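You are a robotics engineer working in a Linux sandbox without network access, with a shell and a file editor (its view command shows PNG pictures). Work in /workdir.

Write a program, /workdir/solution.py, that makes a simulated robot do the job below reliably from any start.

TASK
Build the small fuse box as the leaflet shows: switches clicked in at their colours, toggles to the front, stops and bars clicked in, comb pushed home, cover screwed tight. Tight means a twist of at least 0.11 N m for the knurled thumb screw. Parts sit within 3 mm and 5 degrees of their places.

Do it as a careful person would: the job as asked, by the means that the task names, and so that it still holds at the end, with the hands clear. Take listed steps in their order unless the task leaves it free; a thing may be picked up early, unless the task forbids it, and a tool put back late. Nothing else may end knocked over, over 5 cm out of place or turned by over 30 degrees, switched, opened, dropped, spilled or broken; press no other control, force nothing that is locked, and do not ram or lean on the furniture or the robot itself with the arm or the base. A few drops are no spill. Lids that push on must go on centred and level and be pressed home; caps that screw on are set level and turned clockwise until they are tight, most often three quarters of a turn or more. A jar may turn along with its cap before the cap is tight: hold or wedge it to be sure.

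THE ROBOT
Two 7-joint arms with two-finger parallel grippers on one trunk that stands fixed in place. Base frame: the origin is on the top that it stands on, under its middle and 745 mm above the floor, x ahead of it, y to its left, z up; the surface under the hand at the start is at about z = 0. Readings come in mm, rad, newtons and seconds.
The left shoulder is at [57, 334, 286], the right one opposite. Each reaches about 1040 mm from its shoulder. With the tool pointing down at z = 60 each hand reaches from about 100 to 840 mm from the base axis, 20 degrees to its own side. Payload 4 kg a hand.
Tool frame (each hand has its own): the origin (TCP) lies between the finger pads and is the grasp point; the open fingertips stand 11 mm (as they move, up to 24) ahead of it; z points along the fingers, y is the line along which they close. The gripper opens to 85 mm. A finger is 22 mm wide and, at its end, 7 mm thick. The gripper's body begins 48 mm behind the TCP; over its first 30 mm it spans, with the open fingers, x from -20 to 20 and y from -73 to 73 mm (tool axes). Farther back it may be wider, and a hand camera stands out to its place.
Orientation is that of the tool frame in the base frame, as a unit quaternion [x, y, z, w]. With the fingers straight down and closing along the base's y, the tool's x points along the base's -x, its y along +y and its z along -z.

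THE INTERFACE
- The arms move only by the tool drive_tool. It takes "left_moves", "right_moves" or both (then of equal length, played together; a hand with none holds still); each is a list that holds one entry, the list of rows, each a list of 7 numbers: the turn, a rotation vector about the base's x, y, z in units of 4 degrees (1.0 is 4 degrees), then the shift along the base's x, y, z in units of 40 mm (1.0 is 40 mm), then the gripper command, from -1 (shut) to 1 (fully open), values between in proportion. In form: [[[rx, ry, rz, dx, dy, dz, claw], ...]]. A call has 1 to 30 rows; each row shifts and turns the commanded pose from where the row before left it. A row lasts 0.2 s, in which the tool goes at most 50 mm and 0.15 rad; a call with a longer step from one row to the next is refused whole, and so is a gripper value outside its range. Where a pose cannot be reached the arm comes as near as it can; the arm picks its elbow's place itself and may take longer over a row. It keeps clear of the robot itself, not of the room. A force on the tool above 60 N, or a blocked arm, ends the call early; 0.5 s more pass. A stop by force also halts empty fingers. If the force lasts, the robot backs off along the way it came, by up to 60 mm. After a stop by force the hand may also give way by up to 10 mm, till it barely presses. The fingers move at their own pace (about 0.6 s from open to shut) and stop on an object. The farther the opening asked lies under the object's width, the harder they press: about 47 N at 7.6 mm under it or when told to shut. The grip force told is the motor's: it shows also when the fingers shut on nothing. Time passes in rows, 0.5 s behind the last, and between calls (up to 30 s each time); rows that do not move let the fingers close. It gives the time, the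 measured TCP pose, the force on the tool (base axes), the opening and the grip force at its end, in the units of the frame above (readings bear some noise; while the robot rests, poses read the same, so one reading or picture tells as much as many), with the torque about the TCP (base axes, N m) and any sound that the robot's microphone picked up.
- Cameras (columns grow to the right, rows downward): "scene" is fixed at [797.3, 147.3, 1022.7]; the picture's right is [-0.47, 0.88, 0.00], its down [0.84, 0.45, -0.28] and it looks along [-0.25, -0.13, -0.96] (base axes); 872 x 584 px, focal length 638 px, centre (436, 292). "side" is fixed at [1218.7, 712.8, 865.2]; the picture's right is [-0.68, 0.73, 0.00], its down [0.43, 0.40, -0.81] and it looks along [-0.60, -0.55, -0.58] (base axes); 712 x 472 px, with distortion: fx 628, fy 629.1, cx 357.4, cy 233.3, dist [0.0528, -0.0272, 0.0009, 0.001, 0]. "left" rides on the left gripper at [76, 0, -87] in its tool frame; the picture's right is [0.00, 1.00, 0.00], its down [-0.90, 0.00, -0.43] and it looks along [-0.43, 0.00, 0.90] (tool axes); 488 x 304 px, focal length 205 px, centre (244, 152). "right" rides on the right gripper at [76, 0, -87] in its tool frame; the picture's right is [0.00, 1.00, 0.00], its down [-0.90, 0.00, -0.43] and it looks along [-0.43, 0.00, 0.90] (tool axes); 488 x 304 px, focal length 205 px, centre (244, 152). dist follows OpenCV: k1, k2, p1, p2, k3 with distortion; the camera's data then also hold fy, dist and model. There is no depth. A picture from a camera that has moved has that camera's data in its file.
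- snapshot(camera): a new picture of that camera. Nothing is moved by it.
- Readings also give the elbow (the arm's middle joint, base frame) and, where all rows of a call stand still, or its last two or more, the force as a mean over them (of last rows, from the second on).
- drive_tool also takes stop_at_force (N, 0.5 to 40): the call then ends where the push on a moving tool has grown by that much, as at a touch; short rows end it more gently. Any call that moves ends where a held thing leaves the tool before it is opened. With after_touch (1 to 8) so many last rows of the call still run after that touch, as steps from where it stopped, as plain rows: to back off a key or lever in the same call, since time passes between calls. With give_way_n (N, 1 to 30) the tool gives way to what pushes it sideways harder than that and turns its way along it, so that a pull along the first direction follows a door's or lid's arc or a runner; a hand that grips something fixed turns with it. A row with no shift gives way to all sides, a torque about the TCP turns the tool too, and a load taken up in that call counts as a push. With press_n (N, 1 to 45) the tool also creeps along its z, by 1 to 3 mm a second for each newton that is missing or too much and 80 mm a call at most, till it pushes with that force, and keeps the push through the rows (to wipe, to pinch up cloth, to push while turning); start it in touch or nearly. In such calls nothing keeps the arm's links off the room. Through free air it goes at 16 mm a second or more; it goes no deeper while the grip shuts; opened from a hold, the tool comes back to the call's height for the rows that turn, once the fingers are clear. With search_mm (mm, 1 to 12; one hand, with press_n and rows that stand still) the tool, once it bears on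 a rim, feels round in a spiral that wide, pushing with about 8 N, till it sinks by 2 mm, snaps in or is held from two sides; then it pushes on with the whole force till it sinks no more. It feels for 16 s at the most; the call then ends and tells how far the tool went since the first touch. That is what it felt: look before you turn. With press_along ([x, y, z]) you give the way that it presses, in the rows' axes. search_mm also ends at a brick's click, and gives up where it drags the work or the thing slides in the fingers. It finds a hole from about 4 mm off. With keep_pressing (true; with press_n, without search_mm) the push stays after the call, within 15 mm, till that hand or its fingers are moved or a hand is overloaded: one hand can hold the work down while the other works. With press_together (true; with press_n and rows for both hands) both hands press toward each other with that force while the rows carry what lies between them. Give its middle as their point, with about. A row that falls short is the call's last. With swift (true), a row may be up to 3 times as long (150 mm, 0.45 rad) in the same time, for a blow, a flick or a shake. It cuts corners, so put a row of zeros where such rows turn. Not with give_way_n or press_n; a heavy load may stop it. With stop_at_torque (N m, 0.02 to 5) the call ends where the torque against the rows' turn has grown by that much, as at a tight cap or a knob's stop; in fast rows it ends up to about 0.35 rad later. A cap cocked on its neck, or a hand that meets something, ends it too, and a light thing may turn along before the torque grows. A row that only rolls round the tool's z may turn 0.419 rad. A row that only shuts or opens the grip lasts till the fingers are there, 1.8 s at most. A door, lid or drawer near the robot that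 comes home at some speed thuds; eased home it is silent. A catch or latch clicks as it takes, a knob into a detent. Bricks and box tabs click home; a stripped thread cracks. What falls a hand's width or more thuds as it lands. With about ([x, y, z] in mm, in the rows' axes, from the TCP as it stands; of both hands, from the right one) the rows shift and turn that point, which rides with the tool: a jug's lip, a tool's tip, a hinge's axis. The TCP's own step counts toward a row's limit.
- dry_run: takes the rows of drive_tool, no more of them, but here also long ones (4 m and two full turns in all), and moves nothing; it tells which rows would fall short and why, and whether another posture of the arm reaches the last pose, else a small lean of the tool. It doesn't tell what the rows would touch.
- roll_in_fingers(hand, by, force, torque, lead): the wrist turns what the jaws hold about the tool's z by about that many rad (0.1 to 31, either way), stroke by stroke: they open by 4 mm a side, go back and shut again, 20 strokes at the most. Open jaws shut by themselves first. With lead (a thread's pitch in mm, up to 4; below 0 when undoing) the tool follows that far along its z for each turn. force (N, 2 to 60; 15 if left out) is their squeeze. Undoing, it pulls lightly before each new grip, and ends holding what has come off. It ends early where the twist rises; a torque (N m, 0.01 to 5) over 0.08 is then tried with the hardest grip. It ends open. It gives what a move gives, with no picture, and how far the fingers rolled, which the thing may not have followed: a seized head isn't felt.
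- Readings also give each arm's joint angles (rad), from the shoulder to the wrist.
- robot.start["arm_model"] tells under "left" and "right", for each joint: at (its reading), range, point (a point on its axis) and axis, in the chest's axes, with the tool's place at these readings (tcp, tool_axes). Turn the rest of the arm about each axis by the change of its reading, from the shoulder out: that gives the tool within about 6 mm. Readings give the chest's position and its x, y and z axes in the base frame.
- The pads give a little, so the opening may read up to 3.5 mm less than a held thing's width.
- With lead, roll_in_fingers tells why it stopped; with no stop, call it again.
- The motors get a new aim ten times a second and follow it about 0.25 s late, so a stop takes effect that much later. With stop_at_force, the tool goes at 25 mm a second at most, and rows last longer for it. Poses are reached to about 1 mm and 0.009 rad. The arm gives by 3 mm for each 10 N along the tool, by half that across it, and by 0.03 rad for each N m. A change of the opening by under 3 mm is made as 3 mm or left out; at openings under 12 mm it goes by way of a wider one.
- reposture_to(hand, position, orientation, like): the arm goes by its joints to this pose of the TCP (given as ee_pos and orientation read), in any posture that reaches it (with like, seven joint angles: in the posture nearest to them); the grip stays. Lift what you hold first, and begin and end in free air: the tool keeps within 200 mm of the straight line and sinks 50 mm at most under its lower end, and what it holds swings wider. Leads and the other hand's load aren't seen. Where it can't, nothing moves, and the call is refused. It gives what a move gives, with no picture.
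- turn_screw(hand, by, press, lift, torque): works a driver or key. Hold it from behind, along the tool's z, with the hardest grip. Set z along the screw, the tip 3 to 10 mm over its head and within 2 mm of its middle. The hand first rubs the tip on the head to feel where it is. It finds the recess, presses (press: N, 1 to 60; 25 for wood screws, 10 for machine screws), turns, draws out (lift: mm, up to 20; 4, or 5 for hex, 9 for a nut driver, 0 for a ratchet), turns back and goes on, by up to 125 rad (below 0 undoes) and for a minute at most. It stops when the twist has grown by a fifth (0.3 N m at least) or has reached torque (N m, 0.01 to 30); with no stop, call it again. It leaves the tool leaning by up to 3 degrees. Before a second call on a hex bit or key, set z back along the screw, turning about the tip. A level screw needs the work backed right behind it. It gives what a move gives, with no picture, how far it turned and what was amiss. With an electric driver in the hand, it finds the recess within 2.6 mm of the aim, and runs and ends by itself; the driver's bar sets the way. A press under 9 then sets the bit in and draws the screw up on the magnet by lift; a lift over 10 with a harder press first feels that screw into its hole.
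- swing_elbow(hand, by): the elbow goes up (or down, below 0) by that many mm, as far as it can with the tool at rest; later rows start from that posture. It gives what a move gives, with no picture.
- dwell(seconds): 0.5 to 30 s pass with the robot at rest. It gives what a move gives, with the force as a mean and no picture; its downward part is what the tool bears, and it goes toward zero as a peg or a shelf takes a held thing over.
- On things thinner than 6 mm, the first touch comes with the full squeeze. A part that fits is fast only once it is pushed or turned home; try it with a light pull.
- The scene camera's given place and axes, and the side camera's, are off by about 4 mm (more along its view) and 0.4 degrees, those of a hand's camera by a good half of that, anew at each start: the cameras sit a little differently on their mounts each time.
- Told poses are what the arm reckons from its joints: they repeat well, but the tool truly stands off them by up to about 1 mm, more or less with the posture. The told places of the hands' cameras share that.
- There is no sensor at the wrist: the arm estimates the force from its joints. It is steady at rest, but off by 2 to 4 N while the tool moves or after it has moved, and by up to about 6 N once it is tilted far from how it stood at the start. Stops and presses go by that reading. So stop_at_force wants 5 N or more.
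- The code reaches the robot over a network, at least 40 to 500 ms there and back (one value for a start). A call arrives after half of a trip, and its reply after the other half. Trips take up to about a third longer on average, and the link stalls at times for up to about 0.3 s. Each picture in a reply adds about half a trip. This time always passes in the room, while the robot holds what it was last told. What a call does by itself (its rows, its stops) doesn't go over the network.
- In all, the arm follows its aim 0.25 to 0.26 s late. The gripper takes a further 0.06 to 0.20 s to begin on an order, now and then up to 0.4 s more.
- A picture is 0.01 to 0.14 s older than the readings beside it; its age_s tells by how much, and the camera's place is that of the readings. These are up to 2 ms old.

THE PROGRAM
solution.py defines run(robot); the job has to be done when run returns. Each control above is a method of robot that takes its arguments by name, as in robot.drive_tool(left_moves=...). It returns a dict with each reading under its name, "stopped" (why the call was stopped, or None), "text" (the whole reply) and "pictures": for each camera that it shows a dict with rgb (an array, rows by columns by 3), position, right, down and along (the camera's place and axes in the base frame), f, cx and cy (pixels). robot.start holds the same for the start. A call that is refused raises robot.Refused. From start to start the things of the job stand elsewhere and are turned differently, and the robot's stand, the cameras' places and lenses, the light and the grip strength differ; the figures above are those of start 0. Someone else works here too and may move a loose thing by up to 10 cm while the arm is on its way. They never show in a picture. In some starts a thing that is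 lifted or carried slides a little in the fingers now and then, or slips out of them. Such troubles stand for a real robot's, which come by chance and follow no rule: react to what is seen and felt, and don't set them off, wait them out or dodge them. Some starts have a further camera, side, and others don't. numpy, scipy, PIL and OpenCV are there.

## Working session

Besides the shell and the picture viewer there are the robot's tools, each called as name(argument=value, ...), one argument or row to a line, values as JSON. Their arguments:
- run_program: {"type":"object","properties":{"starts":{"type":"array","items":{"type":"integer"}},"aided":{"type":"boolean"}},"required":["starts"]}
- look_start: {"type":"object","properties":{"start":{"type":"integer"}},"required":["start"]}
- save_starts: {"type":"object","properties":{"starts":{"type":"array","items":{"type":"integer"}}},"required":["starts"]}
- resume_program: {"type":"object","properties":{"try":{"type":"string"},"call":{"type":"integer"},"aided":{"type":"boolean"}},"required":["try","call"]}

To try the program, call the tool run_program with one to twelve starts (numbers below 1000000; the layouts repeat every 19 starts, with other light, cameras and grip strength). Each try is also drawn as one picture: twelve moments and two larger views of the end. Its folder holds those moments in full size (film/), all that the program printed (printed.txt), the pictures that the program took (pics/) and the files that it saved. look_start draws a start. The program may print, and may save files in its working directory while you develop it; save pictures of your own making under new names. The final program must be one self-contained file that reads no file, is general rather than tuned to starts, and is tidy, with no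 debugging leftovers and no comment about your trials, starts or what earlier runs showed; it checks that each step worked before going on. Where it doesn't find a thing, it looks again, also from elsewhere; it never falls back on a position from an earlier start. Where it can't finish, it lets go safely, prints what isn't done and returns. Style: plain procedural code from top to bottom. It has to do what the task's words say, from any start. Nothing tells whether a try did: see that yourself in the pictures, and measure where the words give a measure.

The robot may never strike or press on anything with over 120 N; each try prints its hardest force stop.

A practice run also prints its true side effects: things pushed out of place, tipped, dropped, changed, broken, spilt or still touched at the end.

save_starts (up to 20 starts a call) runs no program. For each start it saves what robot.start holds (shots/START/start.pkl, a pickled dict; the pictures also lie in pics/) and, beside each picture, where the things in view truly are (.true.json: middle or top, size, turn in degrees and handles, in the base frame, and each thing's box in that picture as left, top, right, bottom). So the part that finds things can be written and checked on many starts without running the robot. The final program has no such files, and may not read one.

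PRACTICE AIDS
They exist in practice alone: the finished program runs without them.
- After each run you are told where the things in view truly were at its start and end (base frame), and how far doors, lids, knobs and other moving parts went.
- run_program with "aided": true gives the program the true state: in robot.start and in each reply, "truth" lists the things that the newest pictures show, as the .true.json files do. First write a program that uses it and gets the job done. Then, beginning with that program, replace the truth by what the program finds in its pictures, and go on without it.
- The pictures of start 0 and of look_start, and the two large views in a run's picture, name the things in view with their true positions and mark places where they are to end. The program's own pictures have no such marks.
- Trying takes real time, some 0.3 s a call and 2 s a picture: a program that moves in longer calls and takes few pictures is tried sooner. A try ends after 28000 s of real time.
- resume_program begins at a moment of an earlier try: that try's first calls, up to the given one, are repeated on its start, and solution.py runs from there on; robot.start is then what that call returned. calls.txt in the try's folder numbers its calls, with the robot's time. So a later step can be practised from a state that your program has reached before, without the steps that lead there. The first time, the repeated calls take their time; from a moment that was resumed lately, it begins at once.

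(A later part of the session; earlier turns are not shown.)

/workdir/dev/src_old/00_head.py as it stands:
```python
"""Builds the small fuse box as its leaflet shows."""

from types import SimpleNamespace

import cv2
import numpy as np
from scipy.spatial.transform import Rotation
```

```bash
cd /workdir; awk '/===== end stop/{f=1} f' runs/023_start0/log.txt | head -70 | cut -c1-180
```

```text
[421 686] ===== end stop
[421 686] plan left cost 0.50 grip 48 True tool [479.7,317.4,162.5] 0.45 lean 0.08
[426 693]   spot left end stop [488.4,315.9,26.] -179.91 up 1.00 share 0.95 like 0.53
[426 693] plan left cost 0.01 grip 48 True tool [480.4,315.9,162.5] 0.09 lean 0.08
[431 701]   near [0.1,-0.2,-0.] 0.10 share 0.88 spare 16
[436 708]   gripped 48.00 F [-0.5,-1.8,0.3] err [-0.1,0.1,0.5]
[438 711]   hold [-0.1,-0.3,1.] [0.1,-1.5,-0.] share 0.98 0.60 like 0.45 w 48.00
[438 711]   seat costs [inf,1.9] slid 1.04 1.47
[443 722]   hold [-0.2,0.3,3.] [-0.1,-0.7,-0.] share 0.76 0.49 like 0.39 w 48.00
[443 722]   base [0.6,0.9,-0.1] [0.,-0.1,0.] share 0.86
[448 731]   hold [20.5,-0.1,-15.7] [-0.,38.7,0.] share 0.00 0.17 like 0.07 w 48.00
[449 735]   seat costs [inf,inf] slid 4.06 2.20
[449 735] put down at [469.,215.,26.] -179.78 up 1.00 tool z [3.5,-0.,-89.9]
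[454 748]   hold [0.,-0.3,0.4] [0.1,0.7,-0.] share 0.81 0.72 like 0.50 w 48.00
[460 761] plan left cost 0.03 grip 48 True tool [461.,215.,162.5] 0.22 lean 0.08
[463 763]   spot left end stop [470.1,215.5,26.] -179.57 up 1.00 share 0.95 like 0.53
[463 763] plan left cost 0.01 grip 48 True tool [462.1,215.4,162.5] 0.43 lean 0.08
[469 772]   near [-0.3,0.1,-0.1] 0.17 share 0.89 spare 16
[474 778]   gripped 48.00 F [-0.7,-1.7,0.2] err [0.7,-0.4,0.1]
[476 781]   hold [-0.4,-0.3,0.4] [0.,-1.4,0.2] share 0.98 0.98 like 0.49 w 48.00
[476 781]   seat costs [inf,inf] slid 0.68 1.41
[476 781] put down at [402.,194.,26.] -179.78 up 1.00 tool z [2.2,0.,-90.]
[481 788]   hold [0.,-0.1,-0.1] [-0.,-0.,0.1] share 0.98 0.98 like 0.48 w 48.00
[487 801] plan left cost 0.01 grip 48 True tool [394.,194.,162.5] 0.22 lean 0.08
[491 804]   spot left end stop [403.1,194.2,26.] 0.07 up 1.00 share 0.91 like 0.53
[491 804] plan left cost 0.01 grip 48 True tool [395.2,194.2,162.5] 0.07 lean 0.08
[497 812]   near [-0.3,0.,-0.] 0.17 share 0.91 spare 16
[502 819]   gripped 48.00 F [0.5,-2.8,0.9] err [-0.4,0.3,-0.2]
[504 822]   hold [0.7,-0.4,0.3] [0.1,-1.7,-0.1] share 1.00 1.00 like 0.48 w 48.00
[504 822]   seat costs [1.9,inf] slid 0.86 1.75
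[509 834]   hold [-1.2,0.9,-0.4] [-0.2,-0.1,0.1] share 0.97 0.50 like 0.39 w 48.00
[509 834]   base [-0.3,-0.3,-0.1] [-0.,0.,0.] share 0.86
[513 841]   hold [19.8,0.1,-14.2] [-0.,42.2,0.] share 0.00 0.18 like 0.06 w 48.00
[514 845]   seat costs [inf,inf] slid 0.68 1.82
[514 845] put down at [469.,215.,26.] 0.22 up 1.00 tool z [2.9,0.2,-90.]
[517 857]   hold [0.8,-0.8,0.1] [0.2,-0.,-0.] share 1.00 0.84 like 0.48 w 48.00
[523 870] plan left cost 0.02 grip 48 True tool [461.,215.,162.5] 0.22 lean 0.08
[526 872]   spot left end stop [470.5,215.,26.] 179.68 up 1.00 share 0.90 like 0.53
[526 872] plan left cost 0.01 grip 48 True tool [462.5,215.1,162.5] -0.32 lean 0.08
[532 880]   near [0.3,-0.3,-0.1] 0.21 share 0.95 spare 16
[536 886]   gripped 48.00 F [-1.,-1.4,0.1] err [0.5,-0.1,0.7]
[538 889]   hold [-0.2,-0.5,0.6] [0.,-1.5,0.2] share 0.91 0.82 like 0.48 w 48.00
[538 889]   seat costs [inf,inf] slid 0.81 1.50
[538 889] put down at [402.,194.,26.] -179.78 up 1.00 tool z [2.3,-0.1,-90.]
[543 896]   hold [-0.2,-0.3,0.2] [0.1,0.2,0.1] share 0.88 0.83 like 0.49 w 48.00
[548 908] plan left cost 0.01 grip 48 True tool [394.,194.,162.5] 0.22 lean 0.08
[552 911]   spot left end stop [402.8,193.5,26.] -179.49 up 1.00 share 0.96 like 0.53
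[552 911] plan left cost 0.01 grip 48 True tool [394.8,193.4,162.5] 0.51 lean 0.08
[556 917]   near [0.2,-0.,-0.1] 0.10 share 0.88 spare 16
[559 922]   gripped 48.00 F [-1.,-2.3,3.9] err [0.,0.3,0.8]
[561 925]   hold [0.3,-0.3,1.1] [0.1,-1.7,-0.] share 0.95 0.96 like 0.48 w 48.00
[561 925]   seat costs [inf,1.9] slid 1.21 1.68
[566 938]   hold [-0.7,0.6,1.] [-0.2,-0.4,-0.] share 0.98 0.45 like 0.40 w 48.00
[566 938]   base [-0.,0.2,0.] [0.,0.,-0.] share 0.85
[571 946]   hold [20.9,0.2,-18.6] [-0.,40.7,0.1] share 0.00 0.34 like 0.03 w 48.00
[572 950]   seat costs [inf,inf] slid 2.21 2.11
[572 950] put down at [469.,215.,26.] -179.78 up 1.00 tool z [3.3,0.1,-89.9]
[577 964]   hold [0.9,-0.6,0.3] [0.2,0.1,-0.1] share 0.99 0.99 like 0.50 w 48.00
[583 977] plan left cost 0.01 grip 48 True tool [461.,215.,162.5] 0.22 lean 0.08
[587 980]   spot left end stop [470.4,214.7,26.] -179.82 up 1.00 share 0.87 like 0.52
[587 980] plan left cost 0.01 grip 48 True tool [462.4,214.6,162.5] 0.18 lean 0.08
[593 988]   near [0.1,-0.,-0.1] 0.25 share 0.89 spare 16
[598 994]   gripped 48.00 F [0.1,-0.8,2.] err [0.3,-0.7,0.7]
[600 997]   hold [-2.,-0.1,2.9] [0.1,-0.8,-0.1] share 0.91 0.95 like 0.51 w 48.00
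[600 997]   seat costs [inf,inf] slid 3.59 0.78
[600 997] put down at [402.,194.,26.] -179.78 up 1.00 tool z [1.2,-0.1,-90.]
[605 1004]   hold [1.2,-0.1,-1.3] [0.,-0.4,-0.1] share 0.95 0.85 like 0.47 w 48.00
[609 1016] plan left cost 0.01 grip 48 True tool [394.,194.,162.5] 0.22 lean 0.08
[612 1018]   spot left end stop [402.7,194.4,26.] -179.78 up 1.00 share 0.96 like 0.53
[612 1018] plan left cost 0.01 grip 48 True tool [394.7,194.4,162.5] 0.22 lean 0.08
```

```bash
cd /workdir; awk '/===== blue bar/{f=1} f' runs/023_start1/log.txt | head -42 | cut -c1-170; echo; grep -n -E "\*|TIGHT|REFUS|survey|gone" runs/023_start[123]/log.txt | grep -v "'snap'" | cut -c10-190
```

```text
[543 806] ===== blue bar
[543 806] plan left cost 0.90 grip 7.80 True tool [556.,155.4,161.6] -89.96 lean 0.08
[548 813]   spot left blue bar [554.2,154.9,19.8] 89.80 up 1.00 share 1.00 like 0.24
[548 813] plan left cost 0.41 grip 7.80 True tool [554.2,154.9,161.6] -90.20 lean 0.08
[554 822]   near [-0.4,-0.2,-0.] 0.23 share 0.95 spare 16
[559 826]   gripped 7.90 F [1.3,-0.6,-0.3] err [-0.,0.4,-0.5]
[561 829]   hold [-0.,0.4,0.6] [-0.,-1.,0.2] share 0.92 0.91 like 0.20 w 7.90
[561 829]   seat costs [1.7,0.6] slid 0.76 1.00
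[566 836]   hold [0.2,-0.2,-0.2] [0.1,-0.4,-0.2] share 0.91 0.65 like 0.09 w 7.90
[566 836]   base [0.1,-0.2,-0.] [-0.,-0.,0.1] share 0.84
[571 844]   hold [-1.,0.5,-0.6] [-0.1,9.8,0.1] share 0.68 0.85 like 0.08 w 7.90
[571 844]   base [0.7,0.1,0.1] [0.1,-0.1,-0.1] share 0.78
[572 849]   seat costs [2.4,1.7] slid 1.07 8.47
[575 851]   hold [7.1,0.,-3.5] [0.,-25.2,0.] share 0.84 0.90 like 0.11 w 7.90
[575 851]   base [-0.5,-0.2,-0.5] [-0.1,0.1,-0.] share 0.84
[575 851]   seat costs [inf,inf] slid 7.77 16.72
[575 851] put down at [422.,212.,19.8] 89.89 up 1.00 tool z [0.,-25.9,-86.2]
[580 859]   hold [-6.5,-0.3,7.8] [0.1,20.7,0.1] share 0.84 0.94 like 0.19 w 7.90
[580 859] put down at [480.,172.,19.8] -45.11 up 1.00 tool z [4.6,-4.3,-89.8]
[585 876]   hold [-0.2,-0.,2.6] [0.1,0.2,0.] share 0.91 0.78 like 0.15 w 7.90
[591 888] plan left cost 0.44 grip 7.80 True tool [480.,172.,161.6] 134.89 lean 0.08
[595 891]   spot left blue bar [479.5,173.6,19.8] 135.41 up 1.00 share 0.98 like 0.28
[595 891] plan left cost 0.41 grip 7.80 True tool [479.5,173.6,161.6] 135.41 lean 0.08
[601 899]   near [-0.6,-0.4,-0.] 0.11 share 0.99 spare 16
[606 904]   gripped 7.90 F [2.3,-1.,-0.8] err [-0.5,0.5,0.1]
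[607 904]   * drive_tool stopped in row 10 (left hand): the held thing left the tool; the commanded pose is now the [] 
[608 906] put down at [422.,212.,19.8] 89.89 up 1.00 tool z [-0.,0.,-90.]
[617 925] survey: missing ['holder', 'holder']
[617 925] plan left cost 5.55 grip 80 False tool [506.5,200.3,142.3] -141.70 lean 45.00
[622 935]   spot left blue bar [494.8,201.8,16.] 127.40 up -0.00 share 0.93 like 0.53
[622 935] plan left cost 4.69 grip 80 False tool [500.7,206.4,142.3] -142.60 lean 45.00
[628 945]   near [-0.3,-0.1,-0.] 0.96 share 0.72 spare 16
[633 950]   gripped 0.00 F [1.2,0.9,10.2] err [1.8,0.3,5.5]
[635 954] plan left cost 4.66 grip 80 False tool [500.5,206.3,142.3] -141.64 lean 45.00
[639 958]   spot left blue bar [485.6,170.4,16.] 113.87 up -0.00 share 0.68 like 0.31
[639 958] plan left cost 4.85 grip 80 False tool [492.2,173.4,142.4] -156.13 lean 38.00
[644 963]   spot left blue bar [491.6,157.2,16.] 113.64 up -0.00 share 0.98 like 0.50
[644 963] plan left cost 4.71 grip 80 False tool [498.2,160.1,142.4] -156.35 lean 38.00
[648 970]   near [-0.3,-0.3,-0.1] 0.26 share 0.96 spare 16
[651 974]   gripped 79.90 F [2.2,0.3,-1.] err [0.3,-0.2,0.9]
[653 977]   hold [0.2,-0.1,-0.2] [0.1,3.1,-0.1] share 0.98 0.83 like 0.47 w 79.90
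[653 977]   seat costs [inf,inf] slid 0.30 3.15

start1/log.txt:11:[48 105]   * drive_tool stopped in row 9 (left hand): the held thing left the tool; the commanded pose is now the  [] 
start1/log.txt:13:[58 116] survey: missing ['holder', 'holder']
start1/log.txt:152:[345 522]   * drive_tool stopped in row 6 (left hand): the held thing left the tool; the commanded pose is now the  [] 
start1/log.txt:154:[357 537] survey: missing ['holder', 'holder']
start1/log.txt:162:[373 559]   * reposture_to stopped (left hand): the held thing left the tool; the commanded pose is now the measured  ['thud'] 
start1/log.txt:164:[381 583] survey: missing ['holder', 'holder']
start1/log.txt:264:[607 904]   * drive_tool stopped in row 10 (left hand): the held thing left the tool; the commanded pose is now the [] 
start1/log.txt:266:[617 925] survey: missing ['holder', 'holder']
start1/log.txt:326:[784 1160]   * drive_tool stopped in row 4 (left hand): the force on the tool changed by as much as was asked; the c [] 
start2/log.txt:42:[127 223] REFUSED it found no way there; nothing moved
start2/log.txt:197:[448 648]   gone end stop 0.58 0.10 1.62
start2/log.txt:198:[448 648]   gone screw 0.21 -0.62 1.17
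start2/log.txt:199:[448 648] survey: missing ['holder']
start2/log.txt:225:[514 750]   * drive_tool stopped in row 3 (right hand): the force on the tool changed by as much as was asked; the  [] 
start2/log.txt:229:[523 762]   * drive_tool stopped in row 3 (right hand): the force on the tool changed by as much as was asked; the  [] 
start2/log.txt:233:[532 775]   * drive_tool stopped in row 3 (right hand): the force on the tool changed by as much as was asked; the  [] 
start2/log.txt:254:[588 873]   * drive_tool stopped in row 3 (right hand): the force on the tool changed by as much as was asked; the  [] 
start2/log.txt:258:[597 885]   * drive_tool stopped in row 3 (right hand): the force on the tool changed by as much as was asked; the  [] 
start2/log.txt:281:[661 999]   * drive_tool stopped in row 3 (right hand): the force on the tool changed by as much as was asked; the  [] 
start2/log.txt:285:[670 1011]   * drive_tool stopped in row 3 (right hand): the force on the tool changed by as much as was asked; the  [] 
start2/log.txt:289:[679 1024]   * drive_tool stopped in row 3 (right hand): the force on the tool changed by as much as was asked; the  [] 
start2/log.txt:292:[694 1068]   gone end stop 0.59 0.09 0.97
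start2/log.txt:293:[694 1068] survey: missing ['holder']
start2/log.txt:294:[695 1068] survey: missing ['holder']
start3/log.txt:168:[365 660]   * reposture_to stopped (left hand): the held thing left the tool; the commanded pose is now the measured  ['thud'] 
start3/log.txt:198:[441 791] survey: missing ['holder', 'holder']
start3/log.txt:217:[456 825] survey: missing ['holder', 'holder']
start3/log.txt:229:[465 850] survey: missing ['holder', 'holder']
```

```bash
cd /workdir; grep -h -E "sits|  down|lined|push" runs/023_start3/log.txt | cut -c1-150 | head -44
```

```text
[63 144]   lined up [0.3,-0.5,0.8] 0.21
[65 148]   down [-0.2,-0.7,0.6] [-0.2,-0.2,-0.9]
[71 154]   push -104.9:-1 -104.7:4 -104.5:10 -104.5:15 -104.4:20 -104.2:25 -103.3:28 ['snap'] [-2.9,2.8,28.4]
[75 160]   sits [0.1,0.2,-0.] 0.62 share 0.80
[102 210]   lined up [0.5,-0.6,0.7] 0.46
[106 215]   down [0.1,-0.1,1.1] [-0.6,-0.4,1.2]
[111 221]   push -104.4:1 -103.9:7 -103.7:13 -103.6:18 -103.5:24 -102.7:28 ['snap'] [-3.2,2.3,28.3]
[115 226]   sits [-0.2,0.2,-0.] 0.15 share 0.83
[137 271]   lined up [0.4,-0.3,1.4] 0.23
[141 277]   down [-0.5,-0.2,0.4] [0.4,-0.5,0.9]
[146 282]   push -110.0:1 -109.7:7 -109.6:13 -109.5:18 -109.4:24 -108.2:29 ['snap'] [-3.1,3.,29.]
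[150 287]   sits [-0.2,-0.1,0.] 0.33 share 0.77
[176 337]   lined up [0.2,-0.4,0.] 0.43
[180 342]   down [-0.2,-0.,1.] [1.8,0.,1.4]
[184 346]   push -105.4:1 -105.3:7 -105.2:14 -105.1:20 -104.1:25 ['snap'] [-2.8,2.6,24.7]
[188 352]   sits [-0.2,-0.,-0.] 0.40 share 0.83
[212 400]   lined up [-0.1,-0.4,0.4] 0.21
[216 406]   down [-0.2,0.2,1.] [0.1,-1.,0.9]
[221 411]   push -105.1:1 -104.6:7 -104.5:14 -104.5:18 -104.3:25 -103.1:29 ['snap'] [-3.1,2.4,29.4]
[225 416]   sits [-0.,0.,-0.] 0.40 share 0.89
[257 474]   lined up [-0.1,-0.3,0.3] 0.08
[261 479]   down [0.2,0.3,1.9] [0.6,0.5,1.4]
[265 483]   push -113.6:1 -111.9:6 -111.8:12 -111.7:18 -110.5:23 ['snap'] [-3.8,2.4,22.9]
[269 490]   sits [-0.,-0.1,0.] 0.26 share 0.83
[297 542]   lined up [0.4,-0.2,0.5] 0.19
[301 548]   down [-0.6,0.3,0.8] [-1.5,0.7,0.3]
[305 552]   push -105.1:0 -105.0:7 -104.9:14 -104.7:20 -103.3:25 ['snap'] [-3.4,2.6,24.8]
[309 558]   sits [0.1,0.,-0.] 0.36 share 0.86
[335 608]   lined up [-0.1,-0.3,-0.5] 0.10
[339 614]   down [-0.1,-0.4,1.1] [0.4,-0.3,1.8]
[342 617]   push -103.7:2 -103.6:9 -103.5:16 -102.6:22 ['snap'] [-2.3,2.1,22.]
[346 623]   sits [0.,0.1,-0.] 0.15 share 0.82
[426 768]   lined up [-0.6,0.1,-1.1] 1.20
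[430 773]   down [0.5,0.2,2.] [-0.4,2.1,3.6]
[432 775]   push -75.5:4 -75.2:7 -74.1:12 ['snap'] [-2.1,3.1,12.]
[436 782]   sits [0.1,0.1,-0.] 0.41 share 0.90
```

```bash
cd /workdir; sed -n '176,236p' runs/023_start2/log.txt | cut -c1-150; echo; sed -n '166,182p;196,206p' runs/023_start3/log.txt | cut -c1-150; ls runs/023_start3/pics | tail -12
```

```text
[398 561] ===== end stop
[398 561] plan right cost 0.50 grip 48 True tool [238.9,261.9,162.5] -134.79 lean 0.08
[403 577]   spot right end stop [233.5,255.9,26.] 44.89 up 1.00 share 0.95 like 0.53
[403 577] plan right cost 0.01 grip 48 True tool [239.2,261.5,162.5] -135.11 lean 0.08
[409 584]   near [-0.1,-0.3,-0.1] 0.54 share 0.86 spare 16
[414 590]   gripped 48.00 F [-1.,-2.6,0.9] err [0.5,-0.1,-0.3]
[416 593]   hold [-0.4,0.7,0.5] [-0.2,-1.1,0.1] share 0.76 0.55 like 0.39 w 48.00
[416 593]   seat costs [inf,1.7] slid 0.96 1.16
[421 599]   hold [1.2,-0.2,0.5] [0.,0.2,0.1] share 0.70 0.37 like 0.21 w 48.00
[421 599]   base [0.4,0.1,-0.2] [0.,-0.1,-0.] share 0.84
[426 607]   hold [-19.7,-0.1,-17.6] [-0.1,12.,0.1] share 0.00 0.50 like 0.33 w 48.00
[427 610]   seat costs [inf,1.5] slid 1.38 0.97
[431 612]   hold [0.1,0.1,-0.6] [-0.1,-0.1,0.1] share 0.68 0.40 like 0.20 w 48.00
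[431 612]   base [-0.1,-0.6,0.2] [-0.,0.,0.] share 0.84
[436 620]   hold [-20.,0.,-15.8] [0.,15.1,-0.] share 0.00 0.52 like 0.34 w 48.00
[436 620]   base [0.3,0.6,0.2] [0.,-0.1,0.1] share 0.76
[437 623]   seat costs [inf,inf] slid 24.57 14.06
[438 623]   * drive_tool stopped in row 4 (right hand): the force on the tool changed by as much as was asked; the  ['snap'] 
[440 636] plan right cost 0.52 grip 48 True tool [581.4,-101.,203.6] 135.10 lean 14.58
[445 642]   spot right end stop [555.,-92.8,57.6] 112.81 up 1.00 share 0.13 like 0.27
[445 642]   spot right end stop [555.1,-74.,57.6] 109.21 up 1.00 share 0.67 like 0.30
[448 648]   gone end stop 0.58 0.10 1.62
[448 648]   gone screw 0.21 -0.62 1.17
[448 648] survey: missing ['holder']
[448 648] plan left cost 2.41 grip 48 True tool [567.8,-86.5,194.2] -45.01 lean 0.08
[453 660]   spot left end stop [562.,-83.8,57.6] 134.85 up 1.00 share 0.63 like 0.38
[453 660] plan left cost 0.42 grip 48 True tool [567.6,-89.5,194.2] -45.15 lean 0.08
[459 670]   near [1.7,-3.3,0.] 0.41 share 0.36 spare 9
[460 673] plan left cost 0.41 grip 48 True tool [567.6,-89.5,194.2] -45.15 lean 0.08
[464 678]   spot left end stop [561.9,-84.2,57.6] 135.42 up 1.00 share 0.66 like 0.39
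[464 678] plan left cost 1.51 grip 48 True tool [567.6,-89.8,194.2] -44.58 lean 0.08
[470 688]   near [2.5,-2.3,-0.] 4.19 share 0.40 spare 6
[471 690] plan left cost 1.51 grip 48 True tool [567.6,-89.8,194.2] -44.58 lean 0.08
[475 695]   spot left end stop [561.8,-84.,57.6] 135.27 up 1.00 share 0.67 like 0.37
[475 695] plan left cost 1.51 grip 48 True tool [567.5,-89.7,194.2] -44.73 lean 0.08
[481 705]   near [0.6,-1.5,-0.] 2.15 share 0.35 spare 6
[482 707] plan left cost 1.51 grip 48 True tool [567.5,-89.7,194.2] -44.73 lean 0.08
[486 712]   spot left end stop [562.,-84.4,57.6] 135.13 up 1.00 share 0.41 like 0.39
[486 712]   spot left end stop [548.5,-101.9,37.3] 167.09 up -0.00 share 0.06 like 0.22
[486 712]   spot left end stop [462.4,-50.1,50.4] 49.68 up 1.00 share 0.62 like 0.26
[486 712] plan right cost 0.91 grip 48 True tool [268.4,291.7,162.5] -134.68 lean 0.08
[493 726]   spot right end stop [263.,285.6,26.] 45.02 up 1.00 share 0.96 like 0.53
[493 726] plan right cost 0.01 grip 48 True tool [268.6,291.3,162.5] -134.98 lean 0.08
[499 734]   near [0.5,0.3,-0.1] 0.15 share 0.91 spare 16
[504 739]   gripped 48.00 F [-0.6,-0.7,1.2] err [0.3,0.3,0.2]
[506 742]   hold [0.6,0.5,0.7] [-0.1,-0.9,-0.1] share 0.85 0.56 like 0.40 w 48.00
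[506 742]   seat costs [inf,1.7] slid 1.05 0.87
[510 747]   hold [1.2,-0.2,-0.1] [0.1,0.2,-0.1] share 0.78 0.44 like 0.20 w 48.00
[510 747]   base [-0.2,-0.2,0.3] [-0.,0.1,-0.1] share 0.83
[514 750]   * drive_tool stopped in row 3 (right hand): the force on the tool changed by as much as was asked; the  [] 
[515 757]   seat costs [inf,1.5] slid 1.93 0.73
[519 759]   hold [0.4,-0.1,-0.1] [0.,0.1,-0.1] share 0.83 0.30 like 0.20 w 48.00
[519 759]   base [0.2,0.1,-0.4] [0.,-0.1,0.] share 0.85
[523 762]   * drive_tool stopped in row 3 (right hand): the force on the tool changed by as much as was asked; the  [] 
[524 769]   seat costs [inf,1.5] slid 2.24 0.69
[528 771]   hold [-0.1,0.1,0.] [0.,-0.2,-0.1] share 0.86 0.47 like 0.20 w 48.00
[528 771]   base [-0.1,-0.3,-0.1] [0.,0.,0.] share 0.86
[532 775]   * drive_tool stopped in row 3 (right hand): the force on the tool changed by as much as was asked; the  [] 
[533 781] put down at [287.,166.,26.] -134.93 up 1.00 tool z [1.,0.9,-90.]
[536 792]   hold [-0.8,-0.9,0.4] [0.2,0.1,0.1] share 0.99 0.61 like 0.43 w 48.00
[542 804] plan right cost 0.02 grip 48 True tool [281.4,160.3,162.5] 45.07 lean 0.08

[364 660]   hold [-1.,-0.4,0.5] [0.2,-0.6,-0.1] share 0.90 0.64 like 0.39 w 48.00
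[364 660]   seat costs [inf,1.9] slid 1.17 0.65
[365 660]   * reposture_to stopped (left hand): the held thing left the tool; the commanded pose is now the measured  ['thud'] 
[365 668] put down at [641.,206.,26.] -44.99 up 1.00 tool z [0.5,-0.9,-90.]
[371 678] plan left cost 3.55 grip 48 False tool [774.9,238.3,154.] -44.57 lean 20.00
[376 685]   spot left end stop [779.3,230.8,26.] 135.17 up 1.00 share 0.84 like 0.47
[376 685] plan left cost 3.06 grip 48 False tool [774.1,236.,154.] -44.83 lean 19.99
[382 695]   near [0.1,0.,-0.] 0.25 share 0.81 spare 16
[387 703]   gripped 48.00 F [0.5,-0.2,2.9] err [-0.4,-0.5,0.4]
[389 706]   hold [-0.,-0.2,1.1] [-0.,-0.,0.3] share 0.92 0.89 like 0.38 w 48.00
[389 706]   seat costs [inf,inf] slid 1.11 0.28
[389 706] put down at [677.,219.,26.] 135.01 up 1.00 tool z [21.8,-21.7,-84.6]
[394 714]   hold [-0.4,0.3,0.5] [-0.1,-0.2,0.1] share 0.92 0.95 like 0.40 w 48.00
[400 728] plan left cost 0.20 grip 48 True tool [682.7,213.3,162.5] -44.99 lean 0.08
[405 734]   spot left end stop [676.9,219.2,26.] 135.13 up 1.00 share 0.95 like 0.52
[405 734] plan left cost 0.05 grip 48 True tool [682.6,213.5,162.5] -44.87 lean 0.08
[409 741]   near [-0.,-0.3,-0.1] 0.05 share 0.97 spare 16
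[436 782]   sits [0.1,0.1,-0.] 0.41 share 0.90
[436 782] ===== end stop
[441 791] survey: missing ['holder', 'holder']
[441 791] plan left cost 8.43 grip 48 False tool [630.,-43.9,171.2] -12.25 lean 0.08
[446 806]   spot left end stop [636.5,-46.2,50.4] -176.07 up 1.00 share 0.29 like 0.49
[446 806]   spot left end stop [644.2,-45.2,50.4] 165.29 up 1.00 share 0.43 like 0.24
[446 806]   spot left end stop [607.6,-40.5,37.3] -84.61 up -0.00 share 0.24 like 0.21
[446 806]   spot left end stop [614.6,-20.3,50.4] 70.02 up 1.00 share 0.14 like 0.10
[446 806]   spot left end stop [608.8,-47.5,50.4] 79.94 up 1.00 share 0.03 like 0.10
[446 806]   spot left end stop [561.6,-20.5,59.5] 127.21 up 0.00 share 0.08 like 0.28
[446 806]   spot left end stop [522.5,34.1,52.1] -96.11 up 0.00 share 0.38 like 0.28
491_left.json
491_left.png
496_left.json
496_left.png
501_scene.json
501_scene.png
506_left.json
506_left.png
510_scene.json
510_scene.png
515_left.json
515_left.png
```

```bash
cd /workdir && wc -l src/*.py
```

```text
   10 src/00_head.py
   26 src/05_colours.py
   69 src/10_geometry.py
  153 src/20_arm.py
  170 src/30_shapes.py
  219 src/35_parts.py
  232 src/40_pictures.py
  157 src/45_finding.py
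  166 src/50_planning.py
  288 src/60_handling.py
   53 src/70_job.py
 1543 total
```

```bash
cd /workdir && cat src/00_head.py src/05_colours.py src/10_geometry.py src/20_arm.py
```

```text
"""Builds the small fuse box as its leaflet shows."""

import re
from functools import cache
from types import SimpleNamespace

import cv2
import numpy as np
from scipy.spatial.transform import Rotation

# Colours of top faces, as logarithms relative to the mat: brightness, red over green, green over blue;
# then how much each of the three varies. Side faces are darker and paler.
PALETTE = {
    "mat": (0.0, 0.0, 0.0, 0.28, 0.04, 0.045),
    "pad": (-0.35, -0.43, -0.16, 0.28, 0.06, 0.04),
    "table": (0.45, -0.055, 0.02, 0.22, 0.04, 0.05),
    "white": (0.91, -0.2, -0.21, 0.25, 0.05, 0.05),
    "grey": (0.68, -0.19, -0.2, 0.27, 0.05, 0.05),
    "steel": (0.7, -0.22, -0.24, 0.35, 0.045, 0.045),
    "slate": (0.04, -0.19, -0.22, 0.27, 0.06, 0.06),
    "dark": (-0.3, -0.18, -0.22, 0.35, 0.06, 0.06),
    "red": (0.1, 0.75, -0.17, 0.3, 0.3, 0.07),
    "orange": (0.33, 0.33, 0.35, 0.3, 0.12, 0.28),
    "yellow": (0.48, -0.02, 0.8, 0.25, 0.06, 0.38),
    "purple": (0.25, 0.1, -0.78, 0.27, 0.11, 0.2),
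    "blue": (0.05, -0.5, -0.72, 0.33, 0.15, 0.15),
    "green": (-0.02, -0.8, 0.25, 0.33, 0.22, 0.14),
    "brass": (0.3, -0.06, 0.2, 0.5, 0.1, 0.28),
    "copper": (-0.08, 0.26, 0.14, 0.42, 0.1, 0.15),
    "wood": (0.35, -0.04, 0.04, 0.33, 0.06, 0.08),
    "mask": (-0.8, -0.12, -0.15, 0.5, 0.08, 0.08),
}
COLOURS = list(PALETTE)
TONES = np.float32(list(PALETTE.values()))
TONES = np.float32([*TONES, *(TONES * [1, 0.8, 0.8, 1.1, 1, 1] - [0.48, 0, 0, 0, 0, 0])])
MAT, PAD, TABLE, MASK = map(COLOURS.index, ("mat", "pad", "table", "mask"))
# ---------------------------------------------------------------- geometry

def turn(vector):
    """Rotation matrix of a rotation vector."""
    return cv2.Rodrigues(np.asarray(vector, float).reshape(3, 1))[0]


def turn_vector(matrix):
    return Rotation.from_matrix(matrix[:3, :3]).as_rotvec()


def pose_of(matrix=None, place=(0, 0, 0)):
    pose = np.eye(4)
    if matrix is not None:
        pose[:3, :3] = matrix
    pose[:3, 3] = place
    return pose


def shift(x=0.0, y=0.0, z=0.0):
    return pose_of(None, (x, y, z))


def about_x(degrees):
    return pose_of(turn([np.radians(degrees), 0, 0]))


def about_y(degrees):
    return pose_of(turn([0, np.radians(degrees), 0]))


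def about_z(degrees):
    return pose_of(turn([0, 0, np.radians(degrees)]))


def inverse(pose):
    back = pose[:3, :3].T
    return pose_of(back, -back @ pose[:3, 3])


def apply(pose, points):
    return np.asarray(points, float) @ pose[:3, :3].T + pose[:3, 3]


def unit(vector):
    return vector / np.maximum(np.linalg.norm(vector, axis=-1, keepdims=True), 1e-12)


def placed(pose, place):
    """The same orientation at another place."""
    return pose_of(pose[:3, :3], place)


def raised(pose, height):
    """The same pose at another height."""
    return placed(pose, (pose[0, 3], pose[1, 3], height))


def gap_between(a, b):
    """Distance in mm and angle in degrees between two poses."""
    angle = np.linalg.norm(turn_vector(a[:3, :3] @ b[:3, :3].T))
    return np.linalg.norm(a[:3, 3] - b[:3, 3]), np.degrees(angle)


def heading(vector):
    return np.degrees(np.arctan2(vector[1], vector[0]))


POINT_DOWN = about_y(180)
# ---------------------------------------------------------------- the arms

HANDS = ("left", "right")
OPEN = 85.0

state = SimpleNamespace()
state.calls = 0  #DBG


def log(*words):  #DBG
    text = " ".join(f"{word:.2f}" if isinstance(word, (float, np.floating)) else np.array2string(word, precision=1, suppress_small=True, separator=",").replace(" ", "") if isinstance(word, np.ndarray) else str(word) for word in words)  #DBG
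    open("log.txt", "a").write(f"[{state.calls} {state.readings['clock']:.0f}] {text}\n")  #DBG
#DBG
#DBG
def command(name, **arguments):
    """One call of the robot; its readings are kept."""
    state.calls += 1  #DBG
    reply = getattr(state.robot, name)(**arguments)
    if reply.get("stopped") or "heard" in reply["text"] or "out of reach" in reply["text"]: log("  *", name, str(reply.get("stopped"))[:90], re.findall(r"heard: (.*)", reply["text"]), "out of reach" * ("out of reach" in reply["text"]))  #DBG
    state.readings.update(reply)
    state.heard += re.findall(r"heard: (.*)", reply["text"])
    return reply


def tool(hand):
    matrix = Rotation.from_quat(state.readings[hand + "_orientation"]).as_matrix()
    return pose_of(matrix, state.readings[hand + "_ee_pos"])


def joints(hand):
    return np.array(state.readings[hand + "_joint angles"])


def force(hand):
    return np.array(state.readings[hand + "_wrist_force"])


def opening(hand):
    return state.readings[hand + "_grip_width"]


def other(hand):
    return "left" if hand == "right" else "right"


def chain(hand, angles):
    """Tool pose, joint points and joint axes of an arm at these joint angles."""
    model = state.arms[hand]
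    matrix, offset = np.eye(3), model.chest
    points, axes = [], []
    for point, axis, change in zip(model.point, unit(model.axis), angles - model.at):
        points.append(matrix @ point + offset)
        axes.append(matrix @ axis)
        matrix = matrix @ turn(axis * change)
        offset = points[-1] - matrix @ point
    return pose_of(matrix @ model.tool_axes.T, matrix @ model.tcp + offset), np.array(points), np.array(axes)


def posture_for(hand, goal):
    """Joint angles for a tool pose with the elbow at its highest, and their strain (0 easy, over 1 at a limit)."""
    model = state.arms[hand]
    upper, fore, last = model.lengths
    wrist = goal[:3, 3] - last * goal[:3, 2] - model.shoulder
    bend = (wrist @ wrist - upper ** 2 - fore ** 2) / (2 * upper * fore)
    if abs(bend) > 0.975:
        return None, np.inf
    bend, swing = np.arccos(bend), np.arctan2(wrist[1], wrist[0])
    lift = np.arctan2(np.hypot(*wrist[:2]), wrist[2]) - np.arctan2(fore * np.sin(bend), upper + fore * np.cos(bend))
    rest = (turn([0, 0, swing]) @ turn([0, lift + bend, 0])).T @ goal[:3, :3] @ model.upright.T
    side = 1 if rest[0, 2] > 0 else -1
    angles = model.signs * [swing, lift, 0, bend, np.arctan2(side * rest[1, 2], side * rest[0, 2]),
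                            side * np.arccos(np.clip(rest[2, 2], -1, 1)),
                            np.arctan2(side * rest[2, 1], -side * rest[2, 0])]
    room = np.minimum(angles - model.range[:, 0], model.range[:, 1] - angles)
    tight = np.r_[1 - room / 0.3, 1 - (bend - 0.25) / 0.4, 1 - abs(angles[5]) / 0.4]
    return angles, np.maximum(tight, 0).sum() + (np.inf if room.min() < 0.04 else 0)


def between(start, goal, step=45.0):
    """Poses on the straight way to the goal, a row apart."""
    rotation, way = turn_vector(goal @ inverse(start)), goal[:3, 3] - start[:3, 3]
    count = int(max(np.linalg.norm(way) / step, np.linalg.norm(rotation) / 0.14)) + 1
    return [pose_of(turn(rotation * part) @ start[:3, :3], start[:3, 3] + way * part)
            for part in np.arange(1, count + 1) / count]


def drive(hand, poses, width=None, **options):
    """Play the poses as rows. Gives the last reply."""
    if width is not None:
        state.width[hand] = width
    claw = float(np.clip(2 * state.width[hand] / OPEN - 1, -1, 1))
    for first in range(0, len(poses), 30):
        rows, last = [], state.aim[hand]
        for pose in poses[first:first + 30]:
            rotation = np.degrees(turn_vector(pose @ inverse(last))) / 4
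            rows.append([*map(float, rotation), *map(float, (pose[:3, 3] - last[:3, 3]) / 40), claw])
            last = pose
        reply = command("drive_tool", **{hand + "_moves": [rows]}, **options)
        cut_short = reply["stopped"] or "out of reach" in reply["text"]
        state.aim[hand] = tool(hand) if cut_short else last
        if cut_short:
            break
    return reply


def move(hand, *goals, width=None, step=45.0, **options):
    """Go straight from one goal to the next."""
    starts = [state.aim[hand], *goals]
    return drive(hand, [pose for start, goal in zip(starts, goals) for pose in between(start, goal, step)],
                 width, **options)


def settle(hand, goal, width=None, step=45.0):
    """Go to a goal in free air and take out what the arm stands off its aim."""
    move(hand, goal, width=width, step=step)
    for _ in range(2):
        distance, angle = gap_between(tool(hand), goal)
        if distance < 0.5 and angle < 0.3:
            break
        state.aim[hand] = tool(hand)
        move(hand, goal)
    return gap_between(tool(hand), goal)[0] < 2.5


def set_fingers(hand, width):
    return drive(hand, [state.aim[hand]], width)


def reposture(hand, goal, angles, splits=2):
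    """Go by the joints to a pose with these angles; a way that is refused is tried in halves."""
    try:
        command("reposture_to", hand=hand, position=goal[:3, 3].tolist(), like=angles.tolist(),
                orientation=Rotation.from_matrix(goal[:3, :3]).as_quat().tolist())
    except state.robot.Refused as refusal:  #DBG    except state.robot.Refused:
        log("REFUSED", str(refusal)[:200])  #DBG
        if splits:
            halfway = (joints(hand) + angles) / 2
            reposture(hand, chain(hand, halfway)[0], halfway, splits - 1)
            reposture(hand, goal, angles, splits - 1)
    state.aim[hand] = tool(hand)


def take_over(robot):
    start = robot.start
    state.robot, state.readings, state.heard, state.arms = robot, dict(start), [], {}
    for hand in HANDS:
        model = SimpleNamespace(**{key: np.array(value, float) for key, value in start["arm_model"][hand].items()})
        model.chest, state.arms[hand] = np.array(start["chest position"], float), model
        pose, points, axes = chain(hand, np.zeros(7))
        model.shoulder, model.upright = np.r_[points[0, :2], points[1, 2]], pose[:3, :3]
        model.lengths, model.signs = np.diff(np.r_[points[1::2, 2], pose[2, 3]]), np.sign(axes.sum(axis=1))
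    state.aim = {hand: tool(hand) for hand in HANDS}
    state.width = {hand: OPEN for hand in HANDS}
```

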